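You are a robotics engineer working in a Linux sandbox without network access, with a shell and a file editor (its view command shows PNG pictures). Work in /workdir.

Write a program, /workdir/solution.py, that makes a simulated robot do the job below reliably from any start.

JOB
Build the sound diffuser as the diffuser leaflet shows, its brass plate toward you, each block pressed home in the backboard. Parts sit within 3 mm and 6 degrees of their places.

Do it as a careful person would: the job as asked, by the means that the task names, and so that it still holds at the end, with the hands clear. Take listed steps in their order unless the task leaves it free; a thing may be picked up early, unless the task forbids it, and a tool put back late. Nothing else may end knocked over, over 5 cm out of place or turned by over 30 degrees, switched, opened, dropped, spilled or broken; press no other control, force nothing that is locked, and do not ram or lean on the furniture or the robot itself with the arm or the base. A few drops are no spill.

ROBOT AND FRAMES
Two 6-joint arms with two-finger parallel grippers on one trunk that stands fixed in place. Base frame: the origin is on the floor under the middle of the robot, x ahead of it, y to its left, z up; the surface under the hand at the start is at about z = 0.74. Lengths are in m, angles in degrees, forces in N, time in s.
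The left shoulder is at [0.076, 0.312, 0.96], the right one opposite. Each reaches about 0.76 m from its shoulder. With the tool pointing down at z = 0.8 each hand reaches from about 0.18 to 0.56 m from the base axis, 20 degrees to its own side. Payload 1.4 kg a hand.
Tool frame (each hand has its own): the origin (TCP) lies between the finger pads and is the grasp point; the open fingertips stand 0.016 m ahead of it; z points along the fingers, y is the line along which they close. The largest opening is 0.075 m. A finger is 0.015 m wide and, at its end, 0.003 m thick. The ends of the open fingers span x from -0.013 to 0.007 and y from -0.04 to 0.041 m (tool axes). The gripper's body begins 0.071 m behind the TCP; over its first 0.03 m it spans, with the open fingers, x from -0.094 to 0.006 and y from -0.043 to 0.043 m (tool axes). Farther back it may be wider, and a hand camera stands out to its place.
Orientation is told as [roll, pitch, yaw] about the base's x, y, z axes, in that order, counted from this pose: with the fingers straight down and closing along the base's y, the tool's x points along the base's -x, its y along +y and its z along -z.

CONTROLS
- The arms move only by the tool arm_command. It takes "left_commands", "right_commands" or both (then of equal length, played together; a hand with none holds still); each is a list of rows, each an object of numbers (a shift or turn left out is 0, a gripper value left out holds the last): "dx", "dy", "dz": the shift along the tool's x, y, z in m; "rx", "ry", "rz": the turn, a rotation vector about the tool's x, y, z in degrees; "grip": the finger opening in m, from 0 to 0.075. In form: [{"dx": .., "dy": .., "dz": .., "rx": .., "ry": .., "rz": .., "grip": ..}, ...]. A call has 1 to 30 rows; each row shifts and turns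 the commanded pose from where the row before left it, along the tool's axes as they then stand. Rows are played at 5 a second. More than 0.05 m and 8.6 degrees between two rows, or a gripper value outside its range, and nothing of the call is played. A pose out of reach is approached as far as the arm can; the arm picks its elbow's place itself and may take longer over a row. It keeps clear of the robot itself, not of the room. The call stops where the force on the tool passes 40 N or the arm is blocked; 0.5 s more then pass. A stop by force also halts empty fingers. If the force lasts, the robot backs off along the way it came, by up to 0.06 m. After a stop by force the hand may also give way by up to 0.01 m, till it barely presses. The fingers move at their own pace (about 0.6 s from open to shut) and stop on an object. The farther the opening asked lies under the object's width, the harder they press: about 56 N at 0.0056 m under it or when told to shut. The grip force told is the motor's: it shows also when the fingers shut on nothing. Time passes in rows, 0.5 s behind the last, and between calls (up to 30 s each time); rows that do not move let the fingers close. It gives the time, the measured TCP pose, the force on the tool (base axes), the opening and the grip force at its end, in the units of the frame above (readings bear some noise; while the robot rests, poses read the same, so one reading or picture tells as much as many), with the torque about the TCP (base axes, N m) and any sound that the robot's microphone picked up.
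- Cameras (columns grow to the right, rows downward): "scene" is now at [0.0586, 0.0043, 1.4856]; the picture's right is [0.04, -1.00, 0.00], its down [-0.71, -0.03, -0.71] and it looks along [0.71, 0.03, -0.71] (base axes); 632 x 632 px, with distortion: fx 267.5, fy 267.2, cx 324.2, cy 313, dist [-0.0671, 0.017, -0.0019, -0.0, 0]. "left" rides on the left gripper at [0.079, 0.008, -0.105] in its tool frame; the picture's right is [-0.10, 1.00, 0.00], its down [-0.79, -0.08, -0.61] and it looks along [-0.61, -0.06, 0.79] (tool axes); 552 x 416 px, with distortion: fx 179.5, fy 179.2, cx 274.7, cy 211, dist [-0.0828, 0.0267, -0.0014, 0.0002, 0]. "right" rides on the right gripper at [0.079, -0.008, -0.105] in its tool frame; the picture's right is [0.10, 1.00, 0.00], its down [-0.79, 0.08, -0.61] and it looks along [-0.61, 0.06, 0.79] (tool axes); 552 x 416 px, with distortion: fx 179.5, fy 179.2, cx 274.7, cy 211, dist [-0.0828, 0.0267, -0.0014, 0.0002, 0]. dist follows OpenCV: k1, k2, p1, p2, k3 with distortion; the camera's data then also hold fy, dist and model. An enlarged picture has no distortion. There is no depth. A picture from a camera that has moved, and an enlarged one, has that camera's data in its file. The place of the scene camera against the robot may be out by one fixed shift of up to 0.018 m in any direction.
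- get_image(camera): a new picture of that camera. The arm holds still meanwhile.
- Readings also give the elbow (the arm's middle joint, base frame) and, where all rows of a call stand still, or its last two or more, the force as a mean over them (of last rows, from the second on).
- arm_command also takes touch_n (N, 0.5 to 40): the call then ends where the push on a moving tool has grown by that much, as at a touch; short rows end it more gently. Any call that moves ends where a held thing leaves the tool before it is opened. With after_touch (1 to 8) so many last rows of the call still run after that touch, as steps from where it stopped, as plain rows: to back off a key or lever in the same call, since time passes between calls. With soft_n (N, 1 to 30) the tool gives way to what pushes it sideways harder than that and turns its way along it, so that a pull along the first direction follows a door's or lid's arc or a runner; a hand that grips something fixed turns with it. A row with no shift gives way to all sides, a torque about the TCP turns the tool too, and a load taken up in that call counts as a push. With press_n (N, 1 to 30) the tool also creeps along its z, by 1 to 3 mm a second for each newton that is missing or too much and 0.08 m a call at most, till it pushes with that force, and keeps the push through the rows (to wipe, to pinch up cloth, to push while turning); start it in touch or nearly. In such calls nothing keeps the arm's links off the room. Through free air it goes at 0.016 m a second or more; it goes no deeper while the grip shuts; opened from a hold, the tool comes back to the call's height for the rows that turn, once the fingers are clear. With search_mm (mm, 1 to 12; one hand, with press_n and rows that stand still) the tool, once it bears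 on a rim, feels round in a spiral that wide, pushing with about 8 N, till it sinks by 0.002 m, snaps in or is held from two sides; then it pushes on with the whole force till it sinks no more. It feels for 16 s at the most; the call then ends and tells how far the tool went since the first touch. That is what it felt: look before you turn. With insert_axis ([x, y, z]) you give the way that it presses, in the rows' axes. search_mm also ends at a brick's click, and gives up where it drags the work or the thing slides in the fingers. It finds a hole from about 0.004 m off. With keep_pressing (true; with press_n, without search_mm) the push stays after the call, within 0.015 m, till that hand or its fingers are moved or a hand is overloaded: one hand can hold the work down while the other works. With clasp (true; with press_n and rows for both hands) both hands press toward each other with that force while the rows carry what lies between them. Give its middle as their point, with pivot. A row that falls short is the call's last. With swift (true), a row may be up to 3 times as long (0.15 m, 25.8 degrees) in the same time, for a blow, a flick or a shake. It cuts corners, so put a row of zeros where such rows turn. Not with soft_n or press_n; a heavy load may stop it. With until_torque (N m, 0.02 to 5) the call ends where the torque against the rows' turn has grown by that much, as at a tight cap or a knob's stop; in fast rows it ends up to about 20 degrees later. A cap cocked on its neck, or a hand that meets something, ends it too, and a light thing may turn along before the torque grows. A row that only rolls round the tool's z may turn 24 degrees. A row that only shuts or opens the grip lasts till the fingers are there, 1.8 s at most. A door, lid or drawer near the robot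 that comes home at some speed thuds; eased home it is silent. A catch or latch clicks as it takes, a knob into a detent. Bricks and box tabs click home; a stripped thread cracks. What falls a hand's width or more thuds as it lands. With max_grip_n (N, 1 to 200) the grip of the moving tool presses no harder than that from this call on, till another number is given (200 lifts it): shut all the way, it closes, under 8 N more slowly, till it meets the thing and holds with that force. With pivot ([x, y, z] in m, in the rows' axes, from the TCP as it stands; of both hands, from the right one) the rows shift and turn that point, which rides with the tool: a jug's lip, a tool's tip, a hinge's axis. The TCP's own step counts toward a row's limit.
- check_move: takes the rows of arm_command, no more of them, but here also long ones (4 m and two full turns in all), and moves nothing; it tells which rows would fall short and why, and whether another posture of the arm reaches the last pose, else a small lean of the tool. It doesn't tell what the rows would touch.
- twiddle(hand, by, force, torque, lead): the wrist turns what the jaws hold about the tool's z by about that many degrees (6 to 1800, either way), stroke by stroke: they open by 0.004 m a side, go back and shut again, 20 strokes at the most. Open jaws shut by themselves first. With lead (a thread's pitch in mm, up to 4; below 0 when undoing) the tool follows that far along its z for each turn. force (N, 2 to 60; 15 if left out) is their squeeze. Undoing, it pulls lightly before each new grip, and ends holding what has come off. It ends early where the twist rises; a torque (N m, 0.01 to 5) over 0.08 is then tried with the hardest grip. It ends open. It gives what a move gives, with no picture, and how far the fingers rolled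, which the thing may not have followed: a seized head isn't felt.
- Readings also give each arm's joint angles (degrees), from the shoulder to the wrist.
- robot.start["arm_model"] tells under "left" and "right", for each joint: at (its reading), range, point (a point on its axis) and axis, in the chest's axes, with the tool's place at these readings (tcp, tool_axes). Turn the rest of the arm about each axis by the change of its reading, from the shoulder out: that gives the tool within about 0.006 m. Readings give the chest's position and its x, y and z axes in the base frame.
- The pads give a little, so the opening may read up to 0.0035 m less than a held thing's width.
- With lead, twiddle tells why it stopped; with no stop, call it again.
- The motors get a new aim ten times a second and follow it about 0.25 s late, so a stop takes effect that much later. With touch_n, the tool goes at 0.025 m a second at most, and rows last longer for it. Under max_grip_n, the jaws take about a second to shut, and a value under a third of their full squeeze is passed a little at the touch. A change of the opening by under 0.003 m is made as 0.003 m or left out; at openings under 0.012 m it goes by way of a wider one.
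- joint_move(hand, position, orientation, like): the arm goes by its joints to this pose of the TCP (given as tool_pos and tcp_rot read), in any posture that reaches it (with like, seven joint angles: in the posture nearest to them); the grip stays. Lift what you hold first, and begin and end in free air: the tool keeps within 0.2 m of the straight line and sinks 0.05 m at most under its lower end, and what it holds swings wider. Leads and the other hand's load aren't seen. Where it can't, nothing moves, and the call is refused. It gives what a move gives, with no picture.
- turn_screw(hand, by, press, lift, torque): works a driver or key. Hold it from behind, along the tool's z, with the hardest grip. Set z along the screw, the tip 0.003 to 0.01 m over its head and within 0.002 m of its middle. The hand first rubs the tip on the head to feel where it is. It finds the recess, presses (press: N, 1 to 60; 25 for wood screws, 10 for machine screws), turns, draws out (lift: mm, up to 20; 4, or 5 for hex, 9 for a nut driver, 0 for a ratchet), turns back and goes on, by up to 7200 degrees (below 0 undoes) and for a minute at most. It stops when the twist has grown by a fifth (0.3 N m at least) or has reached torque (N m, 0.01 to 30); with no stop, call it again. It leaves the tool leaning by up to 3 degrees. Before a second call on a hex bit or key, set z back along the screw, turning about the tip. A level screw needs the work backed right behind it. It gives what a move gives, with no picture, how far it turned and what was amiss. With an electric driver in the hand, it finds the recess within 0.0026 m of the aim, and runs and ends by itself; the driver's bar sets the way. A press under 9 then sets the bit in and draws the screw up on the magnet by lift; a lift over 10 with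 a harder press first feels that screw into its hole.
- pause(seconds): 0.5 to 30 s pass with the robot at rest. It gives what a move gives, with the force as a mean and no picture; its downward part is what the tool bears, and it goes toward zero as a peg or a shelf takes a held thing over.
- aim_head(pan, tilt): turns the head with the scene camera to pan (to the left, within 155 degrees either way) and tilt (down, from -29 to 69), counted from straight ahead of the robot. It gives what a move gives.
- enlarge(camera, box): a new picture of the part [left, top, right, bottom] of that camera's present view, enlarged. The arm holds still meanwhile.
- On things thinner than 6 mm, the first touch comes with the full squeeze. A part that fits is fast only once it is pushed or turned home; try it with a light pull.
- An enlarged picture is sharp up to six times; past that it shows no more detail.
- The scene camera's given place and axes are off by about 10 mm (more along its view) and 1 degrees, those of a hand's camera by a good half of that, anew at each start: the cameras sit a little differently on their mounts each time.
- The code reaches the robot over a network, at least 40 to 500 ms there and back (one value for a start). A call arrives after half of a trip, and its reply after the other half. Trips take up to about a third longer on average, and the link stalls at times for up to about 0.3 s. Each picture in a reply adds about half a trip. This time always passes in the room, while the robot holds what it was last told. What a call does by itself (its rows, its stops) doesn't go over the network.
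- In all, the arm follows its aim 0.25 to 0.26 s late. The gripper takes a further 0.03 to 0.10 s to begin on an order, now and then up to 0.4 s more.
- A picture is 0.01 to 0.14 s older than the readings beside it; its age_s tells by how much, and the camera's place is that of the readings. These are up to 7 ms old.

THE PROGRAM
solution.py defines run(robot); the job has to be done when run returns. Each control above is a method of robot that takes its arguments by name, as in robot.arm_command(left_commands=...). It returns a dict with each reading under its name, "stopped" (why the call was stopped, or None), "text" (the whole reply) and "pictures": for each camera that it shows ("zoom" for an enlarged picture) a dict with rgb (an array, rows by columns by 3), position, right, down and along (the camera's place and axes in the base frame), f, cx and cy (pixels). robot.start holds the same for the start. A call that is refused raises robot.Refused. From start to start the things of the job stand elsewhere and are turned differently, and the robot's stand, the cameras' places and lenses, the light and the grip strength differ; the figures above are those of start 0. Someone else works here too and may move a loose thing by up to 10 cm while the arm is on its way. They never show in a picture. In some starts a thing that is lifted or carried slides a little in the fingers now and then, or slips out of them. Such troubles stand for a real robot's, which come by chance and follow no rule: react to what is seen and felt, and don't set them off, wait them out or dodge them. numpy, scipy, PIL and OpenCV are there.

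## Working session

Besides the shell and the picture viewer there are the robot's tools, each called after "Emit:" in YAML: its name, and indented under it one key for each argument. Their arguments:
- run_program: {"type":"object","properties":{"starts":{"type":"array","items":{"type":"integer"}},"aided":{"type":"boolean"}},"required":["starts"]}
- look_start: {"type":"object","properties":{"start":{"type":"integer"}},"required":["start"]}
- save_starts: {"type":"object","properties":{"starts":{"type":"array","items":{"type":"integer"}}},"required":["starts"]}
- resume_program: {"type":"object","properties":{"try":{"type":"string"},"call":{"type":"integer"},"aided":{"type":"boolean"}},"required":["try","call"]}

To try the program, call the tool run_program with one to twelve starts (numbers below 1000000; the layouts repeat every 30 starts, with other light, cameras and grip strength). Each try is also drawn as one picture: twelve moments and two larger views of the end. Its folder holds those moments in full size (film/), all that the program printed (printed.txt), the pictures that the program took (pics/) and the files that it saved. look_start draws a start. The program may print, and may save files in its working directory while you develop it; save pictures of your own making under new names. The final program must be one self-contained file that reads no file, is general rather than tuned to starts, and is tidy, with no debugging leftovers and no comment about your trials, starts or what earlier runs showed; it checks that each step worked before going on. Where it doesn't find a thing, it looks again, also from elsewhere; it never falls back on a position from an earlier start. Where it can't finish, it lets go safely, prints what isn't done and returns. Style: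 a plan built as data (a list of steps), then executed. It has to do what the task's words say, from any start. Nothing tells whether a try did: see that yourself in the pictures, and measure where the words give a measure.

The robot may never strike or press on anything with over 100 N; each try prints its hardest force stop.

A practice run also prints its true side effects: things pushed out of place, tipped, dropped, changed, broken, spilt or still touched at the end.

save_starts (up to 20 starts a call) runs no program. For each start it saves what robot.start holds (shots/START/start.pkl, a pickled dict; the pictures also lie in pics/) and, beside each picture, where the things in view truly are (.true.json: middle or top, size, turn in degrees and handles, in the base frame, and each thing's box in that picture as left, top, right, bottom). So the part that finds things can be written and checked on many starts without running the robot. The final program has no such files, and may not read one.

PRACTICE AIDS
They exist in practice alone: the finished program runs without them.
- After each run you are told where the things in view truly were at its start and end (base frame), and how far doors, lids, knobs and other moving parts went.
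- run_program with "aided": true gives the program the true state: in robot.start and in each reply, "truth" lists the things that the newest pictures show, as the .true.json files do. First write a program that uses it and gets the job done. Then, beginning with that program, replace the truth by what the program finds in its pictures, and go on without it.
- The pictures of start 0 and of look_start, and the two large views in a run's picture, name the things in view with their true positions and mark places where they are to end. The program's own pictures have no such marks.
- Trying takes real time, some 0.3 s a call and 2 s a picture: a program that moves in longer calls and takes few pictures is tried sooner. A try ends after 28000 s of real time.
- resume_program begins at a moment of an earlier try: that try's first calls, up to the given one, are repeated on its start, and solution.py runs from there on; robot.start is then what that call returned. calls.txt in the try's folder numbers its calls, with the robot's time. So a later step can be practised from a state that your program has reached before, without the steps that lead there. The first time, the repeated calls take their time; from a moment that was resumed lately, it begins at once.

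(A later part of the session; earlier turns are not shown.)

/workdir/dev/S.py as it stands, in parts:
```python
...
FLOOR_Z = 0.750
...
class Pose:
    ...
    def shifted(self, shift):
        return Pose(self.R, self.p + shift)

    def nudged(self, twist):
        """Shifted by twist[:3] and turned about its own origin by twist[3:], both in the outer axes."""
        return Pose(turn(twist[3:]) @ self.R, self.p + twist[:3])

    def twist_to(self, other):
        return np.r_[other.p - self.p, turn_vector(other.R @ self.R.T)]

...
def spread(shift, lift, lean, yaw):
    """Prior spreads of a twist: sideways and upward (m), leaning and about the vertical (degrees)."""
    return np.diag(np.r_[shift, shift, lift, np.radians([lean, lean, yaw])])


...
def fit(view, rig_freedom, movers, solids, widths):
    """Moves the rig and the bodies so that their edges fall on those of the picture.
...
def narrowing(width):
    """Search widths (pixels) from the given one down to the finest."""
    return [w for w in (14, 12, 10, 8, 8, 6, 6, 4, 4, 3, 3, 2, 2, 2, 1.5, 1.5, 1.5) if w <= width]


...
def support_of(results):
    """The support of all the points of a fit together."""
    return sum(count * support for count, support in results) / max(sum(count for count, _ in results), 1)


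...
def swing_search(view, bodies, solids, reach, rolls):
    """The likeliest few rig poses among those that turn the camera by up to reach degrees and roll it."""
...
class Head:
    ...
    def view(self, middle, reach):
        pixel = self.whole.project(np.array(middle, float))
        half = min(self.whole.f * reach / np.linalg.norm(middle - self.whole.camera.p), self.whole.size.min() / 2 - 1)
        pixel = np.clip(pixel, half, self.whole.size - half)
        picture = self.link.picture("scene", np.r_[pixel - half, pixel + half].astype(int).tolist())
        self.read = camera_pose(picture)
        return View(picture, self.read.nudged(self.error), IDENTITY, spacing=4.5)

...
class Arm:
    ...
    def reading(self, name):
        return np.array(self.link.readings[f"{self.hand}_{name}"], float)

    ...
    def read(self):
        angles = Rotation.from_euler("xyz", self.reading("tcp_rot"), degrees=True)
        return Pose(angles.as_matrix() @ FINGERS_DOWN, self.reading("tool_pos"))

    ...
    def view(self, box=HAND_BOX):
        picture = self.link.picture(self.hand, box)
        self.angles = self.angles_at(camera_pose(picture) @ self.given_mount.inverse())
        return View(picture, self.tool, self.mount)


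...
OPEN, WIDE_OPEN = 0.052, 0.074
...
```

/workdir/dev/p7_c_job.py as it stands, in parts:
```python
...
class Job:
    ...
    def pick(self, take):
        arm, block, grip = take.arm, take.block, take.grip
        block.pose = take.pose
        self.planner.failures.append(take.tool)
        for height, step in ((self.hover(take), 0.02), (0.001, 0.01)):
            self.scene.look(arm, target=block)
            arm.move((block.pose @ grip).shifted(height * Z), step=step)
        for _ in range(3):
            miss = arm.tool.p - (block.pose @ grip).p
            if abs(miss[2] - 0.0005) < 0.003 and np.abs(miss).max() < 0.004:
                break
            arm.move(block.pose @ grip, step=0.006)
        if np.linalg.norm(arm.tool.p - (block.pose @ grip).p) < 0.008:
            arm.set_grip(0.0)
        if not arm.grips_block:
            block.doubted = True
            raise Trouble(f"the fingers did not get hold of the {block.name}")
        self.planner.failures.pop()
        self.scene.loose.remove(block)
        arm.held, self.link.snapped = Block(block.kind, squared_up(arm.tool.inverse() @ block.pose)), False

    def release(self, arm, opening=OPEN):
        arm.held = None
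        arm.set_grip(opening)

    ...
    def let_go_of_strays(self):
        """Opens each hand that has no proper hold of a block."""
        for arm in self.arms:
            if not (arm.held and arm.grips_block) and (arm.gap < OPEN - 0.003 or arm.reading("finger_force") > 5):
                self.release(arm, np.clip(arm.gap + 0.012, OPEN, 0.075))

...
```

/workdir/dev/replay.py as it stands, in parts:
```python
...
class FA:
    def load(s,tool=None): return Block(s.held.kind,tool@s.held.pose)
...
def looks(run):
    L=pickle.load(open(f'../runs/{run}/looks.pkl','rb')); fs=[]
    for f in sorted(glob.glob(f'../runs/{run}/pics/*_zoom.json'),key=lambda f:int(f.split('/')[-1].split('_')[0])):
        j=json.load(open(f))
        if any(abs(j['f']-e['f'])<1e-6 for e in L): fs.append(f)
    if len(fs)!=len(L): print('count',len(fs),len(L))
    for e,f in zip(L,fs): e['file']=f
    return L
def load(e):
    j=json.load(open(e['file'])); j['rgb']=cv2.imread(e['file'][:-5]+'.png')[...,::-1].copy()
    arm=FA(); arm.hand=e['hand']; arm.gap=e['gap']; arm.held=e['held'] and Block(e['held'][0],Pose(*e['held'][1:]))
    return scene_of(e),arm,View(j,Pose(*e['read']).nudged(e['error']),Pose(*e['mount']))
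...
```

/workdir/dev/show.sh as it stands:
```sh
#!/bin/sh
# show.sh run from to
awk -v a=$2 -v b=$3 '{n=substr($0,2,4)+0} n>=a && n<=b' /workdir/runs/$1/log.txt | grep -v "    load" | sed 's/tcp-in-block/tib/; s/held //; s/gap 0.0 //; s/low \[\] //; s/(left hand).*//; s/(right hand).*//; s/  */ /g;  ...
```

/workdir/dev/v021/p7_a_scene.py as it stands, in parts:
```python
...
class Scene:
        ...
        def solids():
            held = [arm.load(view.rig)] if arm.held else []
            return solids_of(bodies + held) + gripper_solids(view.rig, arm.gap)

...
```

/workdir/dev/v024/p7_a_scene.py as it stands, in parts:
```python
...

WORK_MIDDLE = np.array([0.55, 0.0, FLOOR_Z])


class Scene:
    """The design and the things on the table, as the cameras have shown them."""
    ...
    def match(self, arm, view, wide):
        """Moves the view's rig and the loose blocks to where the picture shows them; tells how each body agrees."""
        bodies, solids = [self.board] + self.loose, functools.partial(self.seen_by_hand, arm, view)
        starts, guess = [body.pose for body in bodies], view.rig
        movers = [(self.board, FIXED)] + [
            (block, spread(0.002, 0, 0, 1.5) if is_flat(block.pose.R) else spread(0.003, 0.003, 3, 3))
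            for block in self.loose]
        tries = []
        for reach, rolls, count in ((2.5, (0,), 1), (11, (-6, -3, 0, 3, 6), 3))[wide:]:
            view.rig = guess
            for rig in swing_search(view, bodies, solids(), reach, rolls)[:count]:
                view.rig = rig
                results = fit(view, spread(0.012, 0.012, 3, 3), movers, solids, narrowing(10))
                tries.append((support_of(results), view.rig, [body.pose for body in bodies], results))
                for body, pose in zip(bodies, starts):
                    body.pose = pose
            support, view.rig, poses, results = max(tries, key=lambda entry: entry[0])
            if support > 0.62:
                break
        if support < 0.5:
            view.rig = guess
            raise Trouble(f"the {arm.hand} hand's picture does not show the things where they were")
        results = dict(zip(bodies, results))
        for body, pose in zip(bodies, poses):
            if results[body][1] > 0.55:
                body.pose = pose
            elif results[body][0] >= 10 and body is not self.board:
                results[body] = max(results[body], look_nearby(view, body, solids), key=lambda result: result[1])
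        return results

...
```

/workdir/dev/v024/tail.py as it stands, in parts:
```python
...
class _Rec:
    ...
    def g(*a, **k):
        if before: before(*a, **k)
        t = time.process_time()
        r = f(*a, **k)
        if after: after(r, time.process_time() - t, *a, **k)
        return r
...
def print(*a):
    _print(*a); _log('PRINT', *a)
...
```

Emit:
run_program:
  starts: [1,2,5,7,9,10]
  aided: true

```text
start 1: the program ran to its end; ended at 182 s after 92 calls; force stops 0; side effects: none; picture: runs/025_start1/film.png
truly, at the start (base frame, m): short block middle [0.45, 0.22, 0.768], turned -93.0 degrees; tall block middle [0.61, -0.29, 0.793], turned -93.0 degrees; medium block middle [0.53, -0.215, 0.781], turned -91.0 degrees; tall block middle [0.51, 0.295, 0.793], turned -90.0 degrees; short block middle [0.45, -0.215, 0.768], turned -89.0 degrees; medium block middle [0.45, 0.145, 0.781], turned -83.0 degrees; extra tall block middle [0.53, 0.22, 0.806], turned -86.0 degrees; short block middle [0.53, 0.145, 0.768], turned -88.0 degrees; extra tall block middle [0.51, -0.365, 0.806], turned -83.0 degrees; tall block middle [0.45, -0.29, 0.793], turned -94.0 degrees; short block middle [0.61, 0.145, 0.768], turned -95.0 degrees; extra tall block middle [0.61, 0.22, 0.806], turned -88.0 degrees; medium block middle [0.61, -0.215, 0.781], turned -96.0 degrees; tall block middle [0.53, -0.29, 0.793], turned -97.0 degrees; diffuser backboard middle [0.52, -0.035, 0.761], turned -90.0 degrees; diffuser tray middle [0.56, -0.035, 0.751], turned -90.0 degrees
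truly, at the end (base frame, m): short block middle [0.52, -0.077, 0.779], turned -90.0 degrees; tall block middle [0.61, -0.29, 0.793], turned -93.0 degrees; medium block middle [0.53, -0.215, 0.781], turned -91.0 degrees; tall block middle [0.51, 0.295, 0.793], turned -90.0 degrees; short block middle [0.45, -0.215, 0.768], turned -89.0 degrees; medium block middle [0.45, 0.145, 0.781], turned -83.0 degrees; extra tall block middle [0.53, 0.22, 0.806], turned -86.0 degrees; short block middle [0.562, 0.007, 0.779], turned -90.0 degrees; extra tall block middle [0.51, -0.365, 0.806], turned -83.0 degrees; tall block middle [0.45, -0.29, 0.793], turned -94.0 degrees; short block middle [0.609, 0.145, 0.768], turned -95.0 degrees; extra tall block middle [0.61, 0.22, 0.806], turned -90.0 degrees; medium block middle [0.61, -0.215, 0.781], turned -96.0 degrees; tall block middle [0.53, -0.29, 0.793], turned -97.0 degrees; diffuser backboard middle [0.52, -0.035, 0.761], turned -90.0 degrees; diffuser tray middle [0.56, -0.035, 0.751], turned -90.0 degrees
truly, parts that move: reel deck zero button slides from 0 (shut) to 2 (open) mm: -0 at the start, -0 to -0 on the way, -0 at the end
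Calibrate the right hand: the tall block is not where it was
Seat the short block of row 3, column 1: injected drop
Seat the short block of row 3, column 1: the short block has slipped out of the left hand
Seat the short block of row 3, column 1: the short block has slipped out of the left hand
Seat the short block of row 3, column 1: the short block has slipped out of the left hand
Seat the short block of row 3, column 1: the short block has slipped out of the left hand
Seat the short block of row 3, column 1: the short block has slipped out of the left hand
Seat the short block of row 3, column 1: the short block has slipped out of the left hand
Seat the short block of row 3, column 1: the short block has slipped out of the left hand
Seat the short block of row 3, column 1: the short block has slipped out of the left hand
Seat the short block of row 3, column 1: the short block has slipped out of the left hand
Seat the short block of row 3, column 1: the short block has slipped out of the left hand
Seat the short block of row 3, column 1: the short block has slipped out of the left hand
Let go: the short block has slipped out of the left hand
Let go: the short block has slipped out of the left hand
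Let go: the short block has slipped out of the left hand
Not done: Seat the short block of row 3, column 1; Seat the short block of row 3, column 5; Seat the medium block of row 1, column 4; Seat the medium block of row 2, column 1; Seat the medium block of row 3, column 3; Seat the tall block of row 1, column 1; Seat the tall block of row 1, column 5; Seat the tall block of row 3, column 2; Seat the tall block of row 3, column 4; Seat the extra tall block of row 1, column 3; Seat the extra tall block of row 2, column 2; Seat the extra tall block of row 2, column 5; Move the hands clear; Check the diffuser

start 2: the program ran to its end; ended at 112 s after 44 calls; force stops 0; side effects: none; picture: runs/025_start2/film.png
truly, at the start (base frame, m): short block middle [0.45, 0.22, 0.768], turned -93.0 degrees; tall block middle [0.61, -0.29, 0.793], turned -93.0 degrees; medium block middle [0.53, -0.215, 0.781], turned -91.0 degrees; tall block middle [0.51, 0.295, 0.793], turned -90.0 degrees; short block middle [0.45, -0.215, 0.768], turned -89.0 degrees; medium block middle [0.45, 0.145, 0.781], turned -83.0 degrees; extra tall block middle [0.53, 0.22, 0.806], turned -86.0 degrees; short block middle [0.53, 0.145, 0.768], turned -88.0 degrees; extra tall block middle [0.51, -0.365, 0.806], turned -83.0 degrees; tall block middle [0.45, -0.29, 0.793], turned -94.0 degrees; short block middle [0.61, 0.145, 0.768], turned -95.0 degrees; extra tall block middle [0.61, 0.22, 0.806], turned -88.0 degrees; medium block middle [0.61, -0.215, 0.781], turned -96.0 degrees; tall block middle [0.53, -0.29, 0.793], turned -97.0 degrees; diffuser backboard middle [0.52, -0.035, 0.761], turned -90.0 degrees; diffuser tray middle [0.56, -0.035, 0.751],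 turned -90.0 degrees
truly, at the end (base frame, m): short block middle [0.45, 0.22, 0.768], turned -93.0 degrees; tall block middle [0.61, -0.29, 0.793], turned -93.0 degrees; medium block middle [0.53, -0.215, 0.781], turned -91.0 degrees; tall block middle [0.51, 0.295, 0.793], turned -90.0 degrees; short block middle [0.45, -0.215, 0.768], turned -89.0 degrees; medium block middle [0.45, 0.145, 0.781], turned -83.0 degrees; extra tall block middle [0.53, 0.22, 0.806], turned -86.0 degrees; short block middle [0.53, 0.145, 0.768], turned -88.0 degrees; extra tall block middle [0.51, -0.365, 0.806], turned -83.0 degrees; tall block middle [0.45, -0.29, 0.793], turned -94.0 degrees; short block middle [0.562, 0.046, 0.789], turned -117.0 degrees; extra tall block middle [0.61, 0.22, 0.806], turned -88.0 degrees; medium block middle [0.61, -0.215, 0.781], turned -96.0 degrees; tall block middle [0.53, -0.29, 0.793], turned -97.0 degrees; reel deck rewind button middle [0.09, 0.625, 0.894], slid to -0.0 (shut 0.0, open 0.002)
truly, parts that move: reel deck zero button slides from 0 (shut) to 2 (open) mm: -0 at the start, -0 to -0 on the way, -0 at the end; reel deck stop button slides from 0 (shut) to 2 (open) mm: -0 at the start, -0 to -0 on the way, -0 at the end; reel deck rewind button slides from 0 (shut) to 2 (open) mm: -0 at the start, -0 to -0 on the way, -0 at the end
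Seat the short block of row 1, column 2: injected drop
Seat the short block of row 1, column 2: the short block has slipped out of the left hand
Seat the short block of row 1, column 2: the short block has slipped out of the left hand
Seat the short block of row 1, column 2: the short block has slipped out of the left hand
Seat the short block of row 1, column 2: the short block has slipped out of the left hand
Seat the short block of row 1, column 2: the short block has slipped out of the left hand
Seat the short block of row 1, column 2: the short block has slipped out of the left hand
Seat the short block of row 1, column 2: the short block has slipped out of the left hand
Seat the short block of row 1, column 2: the short block has slipped out of the left hand
Seat the short block of row 1, column 2: the short block has slipped out of the left hand
Seat the short block of row 1, column 2: the short block has slipped out of the left hand
Seat the short block of row 1, column 2: the short block has slipped out of the left hand
Let go: the short block has slipped out of the left hand
Let go: the short block has slipped out of the left hand
Let go: the short block has slipped out of the left hand
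Not done: Seat the short block of row 1, column 2; Seat the short block of row 2, column 4; Seat the short block of row 3, column 1; Seat the short block of row 3, column 5; Seat the medium block of row 1, column 4; Seat the medium block of row 2, column 1; Seat the medium block of row 3, column 3; Seat the tall block of row 1, column 1; Seat the tall block of row 1, column 5; Seat the tall block of row 3, column 2; Seat the tall block of row 3, column 4; Seat the extra tall block of row 1, column 3; Seat the extra tall block of row 2, column 2; Seat the extra tall block of row 2, column 5; Move the hands clear; Check the diffuser

start 5: the program ran to its end; ended at 239 s after 122 calls; force stops 0; side effects: none; picture: runs/025_start5/film.png
truly, at the start (base frame, m): short block middle [0.45, 0.22, 0.768], turned -93.0 degrees; tall block middle [0.61, -0.29, 0.793], turned -93.0 degrees; medium block middle [0.53, -0.215, 0.781], turned -91.0 degrees; tall block middle [0.51, 0.295, 0.793], turned -90.0 degrees; short block middle [0.45, -0.215, 0.768], turned -89.0 degrees; medium block middle [0.45, 0.145, 0.781], turned -83.0 degrees; extra tall block middle [0.53, 0.22, 0.806], turned -86.0 degrees; short block middle [0.53, 0.145, 0.768], turned -88.0 degrees; extra tall block middle [0.51, -0.365, 0.806], turned -83.0 degrees; tall block middle [0.45, -0.29, 0.793], turned -94.0 degrees; short block middle [0.61, 0.145, 0.768], turned -95.0 degrees; extra tall block middle [0.61, 0.22, 0.806], turned -88.0 degrees; medium block middle [0.61, -0.215, 0.781], turned -96.0 degrees; tall block middle [0.53, -0.29, 0.793], turned -97.0 degrees; diffuser backboard middle [0.52, -0.035, 0.761], turned -90.0 degrees; diffuser tray middle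 [0.56, -0.035, 0.751], turned -90.0 degrees
truly, at the end (base frame, m): short block middle [0.518, -0.076, 0.779], turned -89.0 degrees; tall block middle [0.61, -0.29, 0.793], turned -93.0 degrees; medium block middle [0.53, -0.215, 0.781], turned -91.0 degrees; tall block middle [0.51, 0.295, 0.793], turned -90.0 degrees; short block middle [0.476, -0.118, 0.779], turned -90.0 degrees; medium block middle [0.45, 0.145, 0.781], turned -83.0 degrees; extra tall block middle [0.53, 0.22, 0.806], turned -86.0 degrees; short block middle [0.475, 0.05, 0.779], turned -90.0 degrees; extra tall block middle [0.51, -0.365, 0.806], turned -83.0 degrees; tall block middle [0.45, -0.29, 0.793], turned -94.0 degrees; short block middle [0.559, 0.008, 0.779], turned -89.0 degrees; extra tall block middle [0.61, 0.22, 0.806], turned -88.0 degrees; medium block middle [0.606, -0.198, 0.781], turned -96.0 degrees; tall block middle [0.53, -0.29, 0.793], turned -97.0 degrees; reel deck zero button middle [0.258, 0.625, 0.894], slid to -0.0 (shut 0.0, open 0.002); reel deck play button middle [0.174, 0.625, 0.894], slid to -0.0 (shut 0.0, open 0.002)
truly, parts that move: reel deck zero button slides from 0 (shut) to 2 (open) mm: -0 at the start, -0 to -0 on the way, -0 at the end; reel deck stop button slides from 0 (shut) to 2 (open) mm: -0 at the start, -0 to -0 on the way, -0 at the end; reel deck play button slides from 0 (shut) to 2 (open) mm: -0 at the start, -0 to -0 on the way, -0 at the end
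Seat the medium block of row 1, column 4: injected drop
Seat the medium block of row 1, column 4: the medium block has slipped out of the right hand
Seat the medium block of row 1, column 4: the medium block has slipped out of the right hand
Seat the medium block of row 1, column 4: the medium block has slipped out of the right hand
Seat the medium block of row 1, column 4: the medium block has slipped out of the right hand
Seat the medium block of row 1, column 4: the medium block has slipped out of the right hand
Seat the medium block of row 1, column 4: the medium block has slipped out of the right hand
Seat the medium block of row 1, column 4: the medium block has slipped out of the right hand
Seat the medium block of row 1, column 4: the medium block has slipped out of the right hand
Seat the medium block of row 1, column 4: the medium block has slipped out of the right hand
Seat the medium block of row 1, column 4: the medium block has slipped out of the right hand
Seat the medium block of row 1, column 4: the medium block has slipped out of the right hand
Let go: the medium block has slipped out of the right hand
Let go: the medium block has slipped out of the right hand
Let go: the medium block has slipped out of the right hand
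Not done: Seat the medium block of row 1, column 4; Seat the medium block of row 2, column 1; Seat the medium block of row 3, column 3; Seat the tall block of row 1, column 1; Seat the tall block of row 1, column 5; Seat the tall block of row 3, column 2; Seat the tall block of row 3, column 4; Seat the extra tall block of row 1, column 3; Seat the extra tall block of row 2, column 2; Seat the extra tall block of row 2, column 5; Move the hands clear; Check the diffuser

start 7: the program ran to its end; ended at 150 s after 73 calls; force stops 0; side effects: none; picture: runs/025_start7/film.png
truly, at the start (base frame, m): short block middle [0.45, 0.22, 0.768], turned -93.0 degrees; tall block middle [0.61, -0.29, 0.793], turned -93.0 degrees; medium block middle [0.53, -0.215, 0.781], turned -91.0 degrees; tall block middle [0.51, 0.295, 0.793], turned -90.0 degrees; short block middle [0.45, -0.215, 0.768], turned -89.0 degrees; medium block middle [0.45, 0.145, 0.781], turned -83.0 degrees; extra tall block middle [0.53, 0.22, 0.806], turned -86.0 degrees; short block middle [0.53, 0.145, 0.768], turned -88.0 degrees; extra tall block middle [0.51, -0.365, 0.806], turned -83.0 degrees; tall block middle [0.45, -0.29, 0.793], turned -94.0 degrees; short block middle [0.61, 0.145, 0.768], turned -95.0 degrees; extra tall block middle [0.61, 0.22, 0.806], turned -88.0 degrees; medium block middle [0.61, -0.215, 0.781], turned -96.0 degrees; tall block middle [0.53, -0.29, 0.793], turned -97.0 degrees; reel deck zero button middle [0.258, 0.625, 0.894], slid to -0.0 (shut 0.0, open 0.002); reel deck stop button middle [0.216, 0.625, 0.894], slid to -0.0 (shut 0.0, open 0.002)
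truly, at the end (base frame, m): short block middle [0.45, 0.22, 0.768], turned -93.0 degrees; tall block middle [0.61, -0.29, 0.793], turned -93.0 degrees; medium block middle [0.53, -0.215, 0.781], turned -91.0 degrees; tall block middle [0.51, 0.295, 0.793], turned -90.0 degrees; short block middle [0.453, -0.211, 0.768], turned -89.0 degrees; medium block middle [0.45, 0.145, 0.781], turned -83.0 degrees; extra tall block middle [0.53, 0.22, 0.806], turned -88.0 degrees; short block middle [0.617, 0.161, 0.768], turned -97.0 degrees; extra tall block middle [0.51, -0.365, 0.806], turned -83.0 degrees; tall block middle [0.45, -0.29, 0.793], turned -94.0 degrees; short block middle [0.561, 0.007, 0.779], turned -89.0 degrees; extra tall block middle [0.61, 0.22, 0.806], turned -88.0 degrees; medium block middle [0.61, -0.215, 0.781], turned -96.0 degrees; tall block middle [0.53, -0.29, 0.793], turned -97.0 degrees; diffuser backboard middle [0.519, -0.035, 0.761], turned -90.0 degrees; diffuser tray middle [0.56, -0.035, 0.751], turned -90.0 degrees
truly, parts that move: reel deck zero button slides from 0 (shut) to 2 (open) mm: -0 at the start, -0 to -0 on the way, -0 at the end; reel deck stop button slides from 0 (shut) to 2 (open) mm: -0 at the start, -0 to -0 on the way, -0 at the end
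Seat the short block of row 2, column 4: the fingers did not get hold of the short block
Seat the short block of row 2, column 4: injected drop
Seat the short block of row 2, column 4: the short block has slipped out of the right hand
Seat the short block of row 2, column 4: the short block has slipped out of the right hand
Seat the short block of row 2, column 4: the short block has slipped out of the right hand
Seat the short block of row 2, column 4: the short block has slipped out of the right hand
Seat the short block of row 2, column 4: the short block has slipped out of the right hand
Seat the short block of row 2, column 4: the short block has slipped out of the right hand
Seat the short block of row 2, column 4: the short block has slipped out of the right hand
Seat the short block of row 2, column 4: the short block has slipped out of the right hand
Seat the short block of row 2, column 4: the short block has slipped out of the right hand
Seat the short block of row 2, column 4: the short block has slipped out of the right hand
Let go: the short block has slipped out of the right hand
Let go: the short block has slipped out of the right hand
Let go: the short block has slipped out of the right hand
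Not done: Seat the short block of row 2, column 4; Seat the short block of row 3, column 1; Seat the short block of row 3, column 5; Seat the medium block of row 1, column 4; Seat the medium block of row 2, column 1; Seat the medium block of row 3, column 3; Seat the tall block of row 1, column 1; Seat the tall block of row 1, column 5; Seat the tall block of row 3, column 2; Seat the tall block of row 3, column 4; Seat the extra tall block of row 1, column 3; Seat the extra tall block of row 2, column 2; Seat the extra tall block of row 2, column 5; Move the hands clear; Check the diffuser

start 9: the program ran to its end; ended at 154 s after 66 calls; force stops 0; side effects: none; picture: runs/025_start9/film.png
truly, at the start (base frame, m): short block middle [0.45, 0.22, 0.768], turned -93.0 degrees; tall block middle [0.61, -0.29, 0.793], turned -93.0 degrees; medium block middle [0.53, -0.215, 0.781], turned -91.0 degrees; tall block middle [0.51, 0.295, 0.793], turned -90.0 degrees; short block middle [0.45, -0.215, 0.768], turned -89.0 degrees; medium block middle [0.45, 0.145, 0.781], turned -83.0 degrees; extra tall block middle [0.53, 0.22, 0.806], turned -86.0 degrees; short block middle [0.53, 0.145, 0.768], turned -88.0 degrees; extra tall block middle [0.51, -0.365, 0.806], turned -83.0 degrees; tall block middle [0.45, -0.29, 0.793], turned -94.0 degrees; short block middle [0.61, 0.145, 0.768], turned -95.0 degrees; extra tall block middle [0.61, 0.22, 0.806], turned -88.0 degrees; medium block middle [0.61, -0.215, 0.781], turned -96.0 degrees; tall block middle [0.53, -0.29, 0.793], turned -97.0 degrees; reel deck zero button middle [0.258, 0.625, 0.894], slid to -0.0 (shut 0.0, open 0.002); reel deck stop button middle [0.216, 0.625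, 0.894], slid to -0.0 (shut 0.0, open 0.002)
truly, at the end (base frame, m): short block middle [0.45, 0.22, 0.768], turned -93.0 degrees; tall block middle [0.61, -0.29, 0.793], turned -93.0 degrees; medium block middle [0.53, -0.215, 0.781], turned -91.0 degrees; tall block middle [0.51, 0.295, 0.793], turned -90.0 degrees; short block middle [0.45, -0.215, 0.768], turned -89.0 degrees; medium block middle [0.45, 0.145, 0.781], turned -83.0 degrees; extra tall block middle [0.53, 0.22, 0.806], turned -86.0 degrees; short block middle [0.53, 0.144, 0.768], turned -88.0 degrees; extra tall block middle [0.51, -0.365, 0.806], turned -83.0 degrees; tall block middle [0.45, -0.29, 0.793], turned -94.0 degrees; short block middle [0.562, 0.007, 0.779], turned -90.0 degrees; extra tall block middle [0.61, 0.22, 0.806], turned -88.0 degrees; medium block middle [0.61, -0.215, 0.781], turned -96.0 degrees; tall block middle [0.53, -0.29, 0.793], turned -97.0 degrees; reel deck zero button middle [0.258, 0.625, 0.894], slid to -0.0 (shut 0.0, open 0.002); reel deck stop button middle [0.216, 0.625, 0.894], slid to -0.0 (shut 0.0, open 0.002)
truly, parts that move: reel deck zero button slides from 0 (shut) to 2 (open) mm: -0 at the start, -0 to -0 on the way, -0 at the end; reel deck stop button slides from 0 (shut) to 2 (open) mm: -0 at the start, -0 to -0 on the way, -0 at the end
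Seat the short block of row 2, column 4: injected drop
Seat the short block of row 2, column 4: the short block has slipped out of the left hand
Seat the short block of row 2, column 4: the short block has slipped out of the left hand
Seat the short block of row 2, column 4: the short block has slipped out of the left hand
Seat the short block of row 2, column 4: the short block has slipped out of the left hand
Seat the short block of row 2, column 4: the short block has slipped out of the left hand
Seat the short block of row 2, column 4: the short block has slipped out of the left hand
Seat the short block of row 2, column 4: the short block has slipped out of the left hand
Seat the short block of row 2, column 4: the short block has slipped out of the left hand
Seat the short block of row 2, column 4: the short block has slipped out of the left hand
Seat the short block of row 2, column 4: the short block has slipped out of the left hand
Seat the short block of row 2, column 4: the short block has slipped out of the left hand
Let go: the short block has slipped out of the left hand
Let go: the short block has slipped out of the left hand
Let go: the short block has slipped out of the left hand
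Not done: Seat the short block of row 2, column 4; Seat the short block of row 3, column 1; Seat the short block of row 3, column 5; Seat the medium block of row 1, column 4; Seat the medium block of row 2, column 1; Seat the medium block of row 3, column 3; Seat the tall block of row 1, column 1; Seat the tall block of row 1, column 5; Seat the tall block of row 3, column 2; Seat the tall block of row 3, column 4; Seat the extra tall block of row 1, column 3; Seat the extra tall block of row 2, column 2; Seat the extra tall block of row 2, column 5; Move the hands clear; Check the diffuser

start 10: the program ran to its end; ended at 372 s after 222 calls; force stops 0; side effects: none; picture: runs/025_start10/film.png
truly, at the start (base frame, m): short block middle [0.45, 0.22, 0.768], turned -93.0 degrees; tall block middle [0.61, -0.29, 0.793], turned -93.0 degrees; medium block middle [0.53, -0.215, 0.781], turned -91.0 degrees; tall block middle [0.51, 0.295, 0.793], turned -90.0 degrees; short block middle [0.45, -0.215, 0.768], turned -89.0 degrees; medium block middle [0.45, 0.145, 0.781], turned -83.0 degrees; extra tall block middle [0.53, 0.22, 0.806], turned -86.0 degrees; short block middle [0.53, 0.145, 0.768], turned -88.0 degrees; extra tall block middle [0.51, -0.365, 0.806], turned -83.0 degrees; tall block middle [0.45, -0.29, 0.793], turned -94.0 degrees; short block middle [0.61, 0.145, 0.768], turned -95.0 degrees; extra tall block middle [0.61, 0.22, 0.806], turned -88.0 degrees; medium block middle [0.61, -0.215, 0.781], turned -96.0 degrees; tall block middle [0.53, -0.29, 0.793], turned -97.0 degrees; reel deck zero button middle [0.258, 0.625, 0.894], slid to -0.0 (shut 0.0, open 0.002); reel deck stop button middle [0.216, 0.625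, 0.894], slid to -0.0 (shut 0.0, open 0.002)
truly, at the end (base frame, m): short block middle [0.518, -0.077, 0.779], turned -90.0 degrees; tall block middle [0.668, -0.294, 0.77], turned -94.0 degrees; medium block middle [0.476, -0.035, 0.791], turned -90.0 degrees; tall block middle [0.56, 0.049, 0.804], turned -90.0 degrees; short block middle [0.476, -0.119, 0.779], turned -90.0 degrees; medium block middle [0.518, 0.049, 0.791], turned -90.0 degrees; extra tall block middle [0.53, 0.22, 0.806], turned -86.0 degrees; short block middle [0.476, 0.049, 0.779], turned -90.0 degrees; extra tall block middle [0.51, -0.365, 0.806], turned -83.0 degrees; tall block middle [0.45, -0.29, 0.793], turned -94.0 degrees; short block middle [0.56, 0.007, 0.779], turned -90.0 degrees; extra tall block middle [0.61, 0.22, 0.806], turned -88.0 degrees; medium block middle [0.56, -0.077, 0.791], turned -90.0 degrees; tall block middle [0.587, -0.262, 0.783], turned -98.0 degrees; reel deck zero button middle [0.258, 0.625, 0.894], slid to -0.0 (shut 0.0, open 0.002); reel deck stop button middle [0.216, 0.625, 0.894], slid to -0.0 (shut 0.0, open 0.002)
truly, parts that move: reel deck zero button slides from 0 (shut) to 2 (open) mm: -0 at the start, -0 to -0 on the way, -0 at the end; reel deck stop button slides from 0 (shut) to 2 (open) mm: -0 at the start, -0 to -0 on the way, -0 at the end
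Seat the tall block of row 1, column 5: injected drop
Seat the tall block of row 1, column 5: the tall block has slipped out of the right hand
Seat the tall block of row 1, column 5: the tall block has slipped out of the right hand
Seat the tall block of row 1, column 5: the tall block has slipped out of the right hand
Seat the tall block of row 1, column 5: the tall block has slipped out of the right hand
Seat the tall block of row 1, column 5: the tall block has slipped out of the right hand
Seat the tall block of row 1, column 5: the tall block has slipped out of the right hand
Seat the tall block of row 1, column 5: the tall block has slipped out of the right hand
Seat the tall block of row 1, column 5: the tall block has slipped out of the right hand
Seat the tall block of row 1, column 5: the tall block has slipped out of the right hand
Seat the tall block of row 1, column 5: the tall block has slipped out of the right hand
Seat the tall block of row 1, column 5: the tall block has slipped out of the right hand
Let go: the tall block has slipped out of the right hand
Let go: the tall block has slipped out of the right hand
Let go: the tall block has slipped out of the right hand
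Not done: Seat the tall block of row 1, column 5; Seat the tall block of row 3, column 2; Seat the tall block of row 3, column 4; Seat the extra tall block of row 1, column 3; Seat the extra tall block of row 2, column 2; Seat the extra tall block of row 2, column 5; Move the hands clear; Check the diffuser
```

```bash
cd /workdir; dev/show.sh 025_start1 7 26 200 | cut -c1-260 | grep -v "survey\|find_loose"; echo; dev/show.sh 025_start7 38 62 200 | grep -v "survey\|find_loose"
```

```text
[7 5.3] calibrate
[8 14.7] move left 2 to [246.8 220. 897. ] miss [-0.4 3. -2.8] F [1.2 0.3 0.3] gap 0.075 
[10 16.9] move left 2 to [346.8 128. 927. ] miss [-0.7 0.2 0.1] F [-1.8 1. -0.5] gap 0.075 
[11 16.9] look left 0.4s sup 0.91 n 294 err [-25.3 -2.9 0.6] [0. -0.1 -0. ] 
[12 20.5] move left 3 to [300. 400. 1000.] miss [-1.2 -1.6 8.2] F [-0.3 -0.9 -1.9] gap 0.075 
[12 20.5] calibrate
[13 22.6] move right 2 to [246.8 -220. 897. ] miss [0.8 -2.1 -3.2] F [0.1 -0.6 0.2] gap 0.075 
[15 24.7] move right 2 to [346.8 -212. 927. ] miss [3.2 2.4 -1.9] F [-1.8 0.7 -1.2] gap 0.075 
[16 24.7] PRINT Calibrate the right hand: the tall block is not where it was
[16 24.7] regroup
[17 27.9] move right 3 to [300. -400. 1000.] miss [-1.5 1. 3.4] F [-0.2 0.6 -1.3] gap 0.075 
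[20 27.9] search_by_hand
[20 27.9] calibrate
[21 34.9] move right 2 to [246.8 -220. 897. ] miss [-0.8 -1.9 -2.7] F [0.4 0.5 1. ] gap 0.075 
[23 37.0] move right 2 to [346.8 -212. 927. ] miss [0.9 1.7 -2. ] F [-2. 0.1 -1.2] gap 0.075 
[24 37.0] look right 0.5s sup 0.90 n 340 err [-35.1 -8.4 -0.6] [0.1 -0.2 0. ] 
[25 39.9] move right 2 to [300. -400. 1000.] miss [-1.7 0.1 3.7] F [-1.1 0.5 -0.7] gap 0.075 
[25 39.9] search_by_hand
[25 39.9] choose ('short', (0, 1)) 0.2s left ('s', 507, 140, 762, 2) yaw 2 slant 35 z [0.57, 0.02, -0.82] tib [-5. 0. 23.] open 0.052 cost 3.6 near None
[25 39.9] pick
[26 43.5] move left 4 to [502. 139.9 897. ] miss [1.8 -2.1 1. ] F [-1.9 0.2 -0.1] gap 0.052 

[38 64.9] move left 1 to [550.3 131.6 812.7] miss [-4.4 0.3 -3.3] F [1.2 0. -0.2] gap 0.0521 
[39 64.9] ODD short block [0.617, 0.161, 0.768] yaw -97.0 tilt 0
[39 64.9] look left 0.3s sup 0.89 n 371 err [9.6 -8.6 -0.4] [-0. -0.3 0.1] 
[40 67.5] move left 1 to [538.7 141.2 786. ] miss [0.6 -0.3 -0.6] F [-0.2 -0.3 0.5] gap 0.0521 
[41 69.0] grip 0.0 0.0 38.7 F [-0.7 -0.5 1.6]
[41 69.0] PRINT Seat the short block of row 2, column 4: the fingers did not get hold of the short block
[41 69.0] regroup
[42 70.4] grip 0.052 0.0517 0.0 F [-0.3 -0.3 -0.1]
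[43 72.4] move left 1 to [539.1 140.5 897. ] miss [4.7 -1.1 5.9] F [0.8 0.8 -0.1] gap 0.0517 
[44 75.6] move left 4 to [300. 400. 1000.] miss [-1.3 2.7 1.7] F [0.5 0.5 -1.6] gap 0.0517 
[47 75.6] search_by_hand
[47 75.6] choose ('short', (1, 3)) 0.2s right ('s', 471, -228, 762, -1) yaw -1 slant 20 z [0.34, -0.01, -0.94] tib [-5. 0. 23.] open 0.052 cost 1.9 near None
[47 75.6] pick
[48 82.7] move right 3 to [466.2 -227.9 897. ] miss [0.1 2.7 -0.9] F [-2. -0.3 -0.4] gap 0.0521 
[49 82.7] look right 0.2s sup 0.91 n 415 err [6.5 -3.9 0.2] [-0. 0.1 -0.2] 
[50 85.3] move right 1 to [466. -227.7 812.7] miss [-3. -1.6 -4.1] F [0.5 0.5 0.9] gap 0.0521 
[51 85.3] look right 0.2s sup 0.89 n 331 err [6.9 -3. -0.2] [-0. 0.1 -0.1] 
[52 87.5] move right 1 to [466.6 -227.7 786. ] miss [-1.5 0.1 -1.7] F [-0.6 0.3 0.3] gap 0.0521 
[53 89.2] grip 0.0 0.0391 50.0 F [-0.9 -0.9 3.3]
[53 89.2] lower
[54 90.6] move right 1 to [465.4 -227.6 808.3] miss [3.7 0.8 1.8] F [0.3 -0.4 0.1] gap 0.0391 off [-23.1 -95.1 15.9] rot [0.2 -0.7 0.3] tib [-6.1 -0. 22.2]
[54 90.6] INJECT drop
[55 92.0] PRINT Seat the short block of row 2, column 4: injected drop
[55 92.0] regroup
[56 96.3] PRINT Seat the short block of row 2, column 4: the short block has slipped out of the right hand
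[56 96.3] regroup
[57 96.3] ODD short block [0.453, -0.211, 0.768] yaw -89.0 tilt 0
[57 96.3] search_by_hand
[57 96.3] lower
[58 101.9] PRINT Seat the short block of row 2, column 4: the short block has slipped out of the right hand
[58 101.9] regroup
[59 106.9] PRINT Seat the short block of row 2, column 4: the short block has slipped out of the right hand
[59 106.9] regroup
[60 106.9] search_by_hand
[60 106.9] lower
[61 112.5] PRINT Seat the short block of row 2, column 4: the short block has slipped out of the right hand
[61 112.5] regroup
[62 117.5] PRINT Seat the short block of row 2, column 4: the short block has slipped out of the right hand
[62 117.5] regroup
```

```bash
cd /workdir; dev/show.sh 025_start7 33 40 260; ls runs/025_start7/pics | sed -n 1,60p | tr '\n' ' '; ls runs/025_start1/pics | grep png | head -12 | tr '\n' ' '; cat dev/replay.py dev/viz.py
```

```text
[33 57.0] push 1 [0. 0. 0.] F [1.5 0.3 4.1] T [0.5 -0.8 -0.3] off [1. -1. 1.1] rot [-0.7 -0.7 0.1] tib [-7.7 0.4 24.5]
[34 58.2] grip 0.052 0.0521 0.1 F [1.4 -0.2 0.2]
[34 58.2] choose ('short', (1, 3)) 0.2s left ('s', 556, 132, 762, 1) yaw 1 slant 40 z [0.64, 0.01, -0.77] tib [-5. 0. 23.] open 0.052 cost 7.2 near None
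[34 58.2] pick
[35 60.1] move left 1 to [575.7 -5.9 897. ] miss [1.9 -1.9 0.5] F [0.1 0.3 -1.1] gap 0.0521 
[36 62.1] move left 2 to [550.6 131.5 897. ] miss [-0.8 3.7 0.6] F [3.2 -1.2 1. ] gap 0.0521 
[37 62.1] look left 0.2s sup 0.92 n 311 err [9. -11.1 -1. ] [-0. 0. -0.4] 
[38 64.9] move left 1 to [550.3 131.6 812.7] miss [-4.4 0.3 -3.3] F [1.2 0. -0.2] gap 0.0521 
[39 64.9] ODD short block [0.617, 0.161, 0.768] yaw -97.0 tilt 0
[39 64.9] look left 0.3s sup 0.89 n 371 err [9.6 -8.6 -0.4] [-0. -0.3 0.1] 
[40 67.5] move left 1 to [538.7 141.2 786. ] miss [0.6 -0.3 -0.6] F [-0.2 -0.3 0.5] gap 0.0521 
000_left.json 000_left.png 000_right.json 000_right.png 000_scene.json 000_scene.png 004_scene.json 004_scene.png 005_zoom.json 005_zoom.png 006_zoom.json 006_zoom.png 007_zoom.json 007_zoom.png 010_zoom.json 010_zoom.png 012_zoom.json 012_zoom.png 016_zoom.json 016_zoom.png 018_zoom.json 018_zoom.png 022_zoom.json 022_zoom.png 025_zoom.json 025_zoom.png 031_zoom.json 031_zoom.png 033_zoom.json 033_zoom.png 037_zoom.json 037_zoom.png 044_zoom.json 044_zoom.png 047_zoom.json 047_zoom.png 055_zoom.json 055_zoom.png 056_zoom.json 056_zoom.png 057_zoom.json 057_zoom.png 060_zoom.json 060_zoom.png 062_zoom.json 062_zoom.png 070_zoom.json 070_zoom.png 074_zoom.json 074_zoom.png 078_zoom.json 078_zoom.png 082_zoom.json 082_zoom.png 086_zoom.json 086_zoom.png 000_left.png 000_right.png 000_scene.png 005_scene.png 006_zoom.png 007_zoom.png 008_zoom.png 011_zoom.png 013_zoom.png 017_zoom.png 019_zoom.png 022_zoom.png from S import *
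import S,json,sys,glob,pickle,time
from viz import overlay,save
np.set_printoptions(precision=2,suppress=True,linewidth=200)
class FA:
    def load(s,tool=None): return Block(s.held.kind,tool@s.held.pose)
def scene_of(e):
    sc=Scene.__new__(Scene); sc.design=e['design']; sc.board=Board(Pose(*e['board']),e['design']); sc.board.seated=dict(e['seated']); sc.tray=Tray(Pose(*e['tray']))
    sc.loose=[Block(k,Pose(R,p)) for k,R,p in e['loose']]; sc.leaflet=Box(upright(*e['leaflet'],0),np.array([0,-.1,-.02]),np.array([.1,.3,.25])); sc.arms=[]; sc.reference=e['reference']; return sc
def looks(run):
    L=pickle.load(open(f'../runs/{run}/looks.pkl','rb')); fs=[]
    for f in sorted(glob.glob(f'../runs/{run}/pics/*_zoom.json'),key=lambda f:int(f.split('/')[-1].split('_')[0])):
        j=json.load(open(f))
        if any(abs(j['f']-e['f'])<1e-6 for e in L): fs.append(f)
    if len(fs)!=len(L): print('count',len(fs),len(L))
    for e,f in zip(L,fs): e['file']=f
    return L
def load(e):
    j=json.load(open(e['file'])); j['rgb']=cv2.imread(e['file'][:-5]+'.png')[...,::-1].copy()
    arm=FA(); arm.hand=e['hand']; arm.gap=e['gap']; arm.held=e['held'] and Block(e['held'][0],Pose(*e['held'][1:]))
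    return scene_of(e),arm,View(j,Pose(*e['read']).nudged(e['error']),Pose(*e['mount']))
if __name__=='__main__':
    ims=[]
    for a in sys.argv[1:]:
        run,n=a.split(':'); e=next(e for e in looks(run) if e['n']==int(n))
        for wide in (False,True):
            sc,arm,v=load(e)
            try: r=sc.match(arm,v,wide); print(a,wide,round(support_of(list(r.values())),2),[(b.name,c,round(s,2)) for b,(c,s) in r.items() if c>5],Pose(*e['read']).twist_to(v.rig)*[1e3,1e3,1e3,57,57,57])
            except Trouble as t: print(t)
            if not wide: ims.append(overlay(S,v,[sc.board]+sc.loose,solids_of([sc.board]+sc.loose)+gripper_solids(v.rig,arm.gap),1))
    save('../pics/m.png',ims,2)
import numpy as np, cv2
def overlay(S,view,bodies,solids,scale=2):
    im=cv2.resize(np.clip(255*(view.rgb/255)**0.7,0,255).astype(np.uint8),None,fx=scale,fy=scale,interpolation=cv2.INTER_CUBIC)
    for b in bodies:
        pts=S.edge_points(view,b,solids)
        if not len(pts): continue
        w,px,n,sg=S.projected_edges(view,b.pose,pts)
        off,wt=S.find_edges(view,px,n,sg,1.5)
        for p,k in zip(px,wt):
            cv2.circle(im,(int(round(((p[0]+.5)*scale-.5)*16)),int(round(((p[1]+.5)*scale-.5)*16))),int(20*scale/2+4),(0,255,0) if k>0.4 else (255,255,0),-1,cv2.LINE_AA,4)
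    return im
def save(path,ims,cols):
    h=max(i.shape[0] for i in ims);w=max(i.shape[1] for i in ims)
    rows=(len(ims)+cols-1)//cols
    W=np.zeros((rows*h,cols*w,3),np.uint8)
    for k,i in enumerate(ims): W[k//cols*h:k//cols*h+i.shape[0],k%cols*w:k%cols*w+i.shape[1]]=i
    cv2.imwrite(path,W[...,::-1])
```

```bash
cd /workdir/dev; export OMP_NUM_THREADS=1 OPENBLAS_NUM_THREADS=1; python3 replay.py 025_start7:39 025_start1:16
```

```text
025_start7:39 False 0.84 [('backboard', 119, 0.89), ('extra tall block', 76, 0.9), ('extra tall block', 7, 0.87), ('medium block', 104, 0.75), ('tall block', 6, 0.99), ('short block', 11, 0.64), ('short block', 46, 0.87)] [ 21.1  -15.44   7.65   2.36  -4.02  -2.17]
025_start7:39 True 0.84 [('backboard', 119, 0.89), ('extra tall block', 76, 0.9), ('extra tall block', 7, 0.87), ('medium block', 104, 0.75), ('tall block', 6, 0.99), ('short block', 11, 0.64), ('short block', 46, 0.87)] [ 21.1  -15.44   7.65   2.36  -4.02  -2.17]
025_start1:16 False 0.52 [('backboard', 139, 0.52), ('tall block', 33, 0.29), ('extra tall block', 7, 0.65), ('extra tall block', 27, 0.67), ('medium block', 9, 0.39), ('extra tall block', 50, 0.27), ('tall block', 12, 0.47), ('medium block', 14, 0.58), ('medium block', 20, 0.73), ('short block', 16, 0.83), ('short block', 15, 0.88), ('short block', 20, 0.66)] [  2.34 -10.66  -1.52   4.08   0.38   3.42]
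025_start1:16 True 0.52 [('backboard', 139, 0.52), ('tall block', 33, 0.29), ('extra tall block', 7, 0.65), ('extra tall block', 27, 0.67), ('medium block', 9, 0.39), ('extra tall block', 50, 0.27), ('tall block', 12, 0.47), ('medium block', 14, 0.58), ('medium block', 20, 0.73), ('short block', 16, 0.83), ('short block', 15, 0.88), ('short block', 20, 0.66)] [  2.34 -10.66  -1.52   4.08   0.38   3.42]
```

View /workdir/pics/m.png

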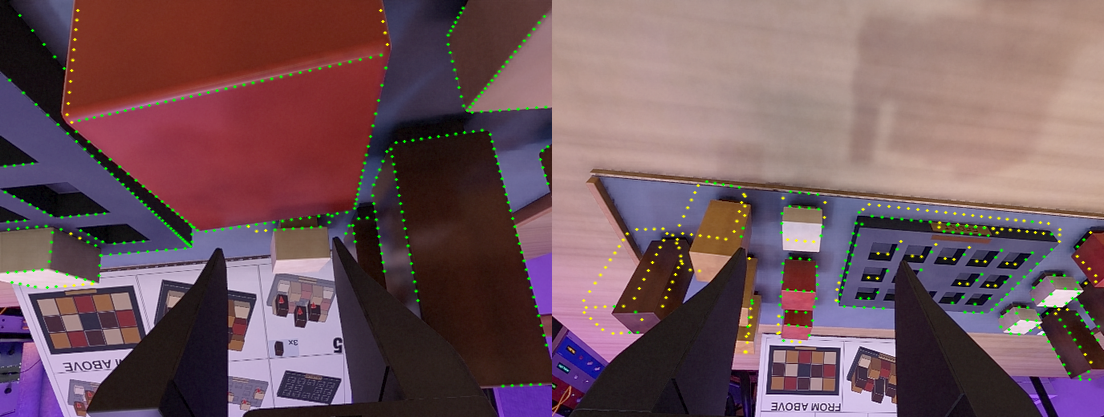

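```bash
cd /workdir/dev; python3 - <<'E'
s=open('p7_a_scene.py').read()
old=s[s.index("        for reach, rolls, count in ((2.5"):s.index("        if support < 0.5:\n            view.rig = guess")]
new='''        for shift, reach, rolls, count in HAND_SEARCHES[wide:]:
            view.rig = guess.shifted(shift * X)
            for rig in swing_search(view, bodies, solids(), reach, rolls)[:count]:
                view.rig = rig
                results = fit(view, spread(0.012, 0.012, 3, 3), movers, solids, narrowing(10))
                tries.append((support_of(results), view.rig, [body.pose for body in bodies], results))
                for body, pose in zip(bodies, starts):
                    body.pose = pose
            support, view.rig, poses, results = max(tries, key=lambda entry: entry[0])
            if support > 0.72:
                break
'''
s=s.replace(old,new)
s=s.replace("""WORK_MIDDLE = np.array([0.55, 0.0, FLOOR_Z])
""","""WORK_MIDDLE = np.array([0.55, 0.0, FLOOR_Z])
# Ever wider searches for a hand's true pose: a shift along x, the most swing, the rolls, and how many poses to fit.
HAND_SEARCHES = [(0, 2.5, (0,), 1)] + [(shift, 11, (-6, -3, 0, 3, 6), 3) for shift in (0, -0.022, 0.022)]
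""")
open('p7_a_scene.py','w').write(s)
s=open('p7_c_job.py').read()
s=s.replace("""            if not (arm.held and arm.grips_block) and (arm.gap < OPEN - 0.003 or arm.reading("finger_force") > 5):
                self.release(arm, np.clip(arm.gap + 0.012, OPEN, 0.075))""","""            if not arm.grips_block:
                arm.held = None
            if not arm.held and (arm.gap < OPEN - 0.003 or arm.reading("finger_force") > 5):
                self.release(arm, np.clip(arm.gap + 0.012, OPEN, 0.075))""")
open('p7_c_job.py','w').write(s)
E
./build.sh tail.py
cat > m6.py <<'E'
from replay import *
rng=np.random.default_rng(0)
runs=[r.split('/')[-1] for r in sorted(glob.glob('../runs/02[45]_*'))][int(sys.argv[1])::2]
for run in runs:
    L=looks(run); seen=set()
    for e in L:
        if e['hand'] in seen: continue
        seen.add(e['hand']); out=[]
        for k in range(5):
            sc,arm,v=load(e); v.rig=Pose(*e['rig']); v.rig=v.rig.nudged(np.r_[rng.normal(0,[.012,.008,.004]),np.radians(rng.normal(0,1,3))]*(k>0)); g=v.rig
            t=time.time()
            try: r=sc.match(arm,v,True); out.append(f"{support_of(list(r.values())):.2f}/{np.linalg.norm(g.twist_to(v.rig)[:3])*1e3:.0f}mm/{time.time()-t:.0f}s")
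            except Trouble as t: out.append('X')
        print(run,e['hand'],out,flush=True)
E
export OMP_NUM_THREADS=1 OPENBLAS_NUM_THREADS=1; python3 m6.py 0 > /tmp/a.txt & python3 m6.py 1 > /tmp/b.txt; wait; cat /tmp/a.txt /tmp/b.txt; cat ../runs/024_*/log.txt | grep -o "sup 0\.[0-9]*" | sort | uniq -c | head -14 | tr '\n' ';'
```

```text
024_start0 left ['0.90/12mm/1s', '0.90/21mm/0s', '0.90/27mm/1s', '0.90/10mm/0s', '0.90/19mm/1s']
024_start0 right ['0.91/10mm/1s', '0.91/5mm/0s', '0.91/25mm/0s', '0.91/31mm/0s', '0.91/7mm/0s']
024_start19 left ['0.90/22mm/0s', '0.90/42mm/0s', '0.90/28mm/0s', '0.90/37mm/0s', '0.90/24mm/0s']
024_start19 right ['0.91/22mm/1s', '0.91/23mm/0s', '0.91/15mm/1s', '0.92/23mm/0s', '0.91/26mm/1s']
025_start1 left ['0.91/27mm/0s', '0.91/13mm/1s', '0.91/34mm/0s', '0.91/15mm/0s', '0.91/32mm/0s']
025_start1 right ['0.90/29mm/1s', '0.90/34mm/1s', '0.90/23mm/1s', '0.90/49mm/1s', '0.90/38mm/1s']
025_start2 left ['0.90/14mm/0s', '0.90/16mm/0s', '0.90/10mm/0s', '0.90/17mm/0s', '0.90/13mm/0s']
025_start2 right ['0.92/11mm/0s', '0.92/15mm/0s', '0.92/19mm/1s', '0.92/21mm/0s', '0.92/30mm/1s']
025_start7 left ['0.91/26mm/0s', '0.91/44mm/1s', '0.91/11mm/0s', '0.75/42mm/1s', '0.91/30mm/0s']
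025_start7 right ['0.90/22mm/0s', '0.90/22mm/0s', '0.90/28mm/0s', '0.90/32mm/1s', '0.90/34mm/1s']
024_start18 left ['0.88/12mm/1s', '0.88/25mm/0s', '0.88/20mm/0s', '0.88/15mm/0s', '0.88/21mm/1s']
024_start18 right ['0.91/14mm/0s', '0.90/8mm/0s', '0.90/31mm/0s', '0.90/38mm/1s', '0.90/12mm/0s']
024_start4 left ['0.89/14mm/0s', '0.89/23mm/0s', '0.89/25mm/0s', '0.89/5mm/0s', '0.89/15mm/0s']
024_start4 right ['0.91/3mm/0s', '0.91/8mm/1s', '0.91/8mm/1s', '0.91/29mm/0s', '0.91/9mm/0s']
025_start10 left ['0.89/17mm/1s', '0.89/16mm/1s', '0.89/28mm/0s', '0.89/28mm/0s', '0.89/20mm/1s']
025_start10 right ['0.86/13mm/0s', '0.86/17mm/0s', '0.86/9mm/0s', '0.83/32mm/1s', '0.86/20mm/0s']
025_start5 left ['0.87/19mm/0s', '0.87/28mm/1s', '0.87/7mm/0s', '0.87/26mm/0s', '0.87/10mm/0s']
025_start5 right ['0.89/18mm/0s', '0.89/17mm/0s', '0.89/27mm/1s', '0.89/23mm/0s', '0.89/33mm/1s']
025_start9 left ['0.90/10mm/1s', '0.90/16mm/0s', '0.90/17mm/0s', '0.90/19mm/0s', '0.90/7mm/0s']
025_start9 right ['0.91/5mm/0s', '0.91/12mm/1s', '0.91/16mm/0s', '0.91/9mm/0s', '0.91/11mm/0s']
      3 sup 0.00;      2 sup 0.78;      2 sup 0.80;      2 sup 0.81;      4 sup 0.82;      9 sup 0.83;     14 sup 0.84;     36 sup 0.85;     29 sup 0.86;     42 sup 0.87;     53 sup 0.88;     73 sup 0.89;     67 sup 0.90;     52 sup 0.91;
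```

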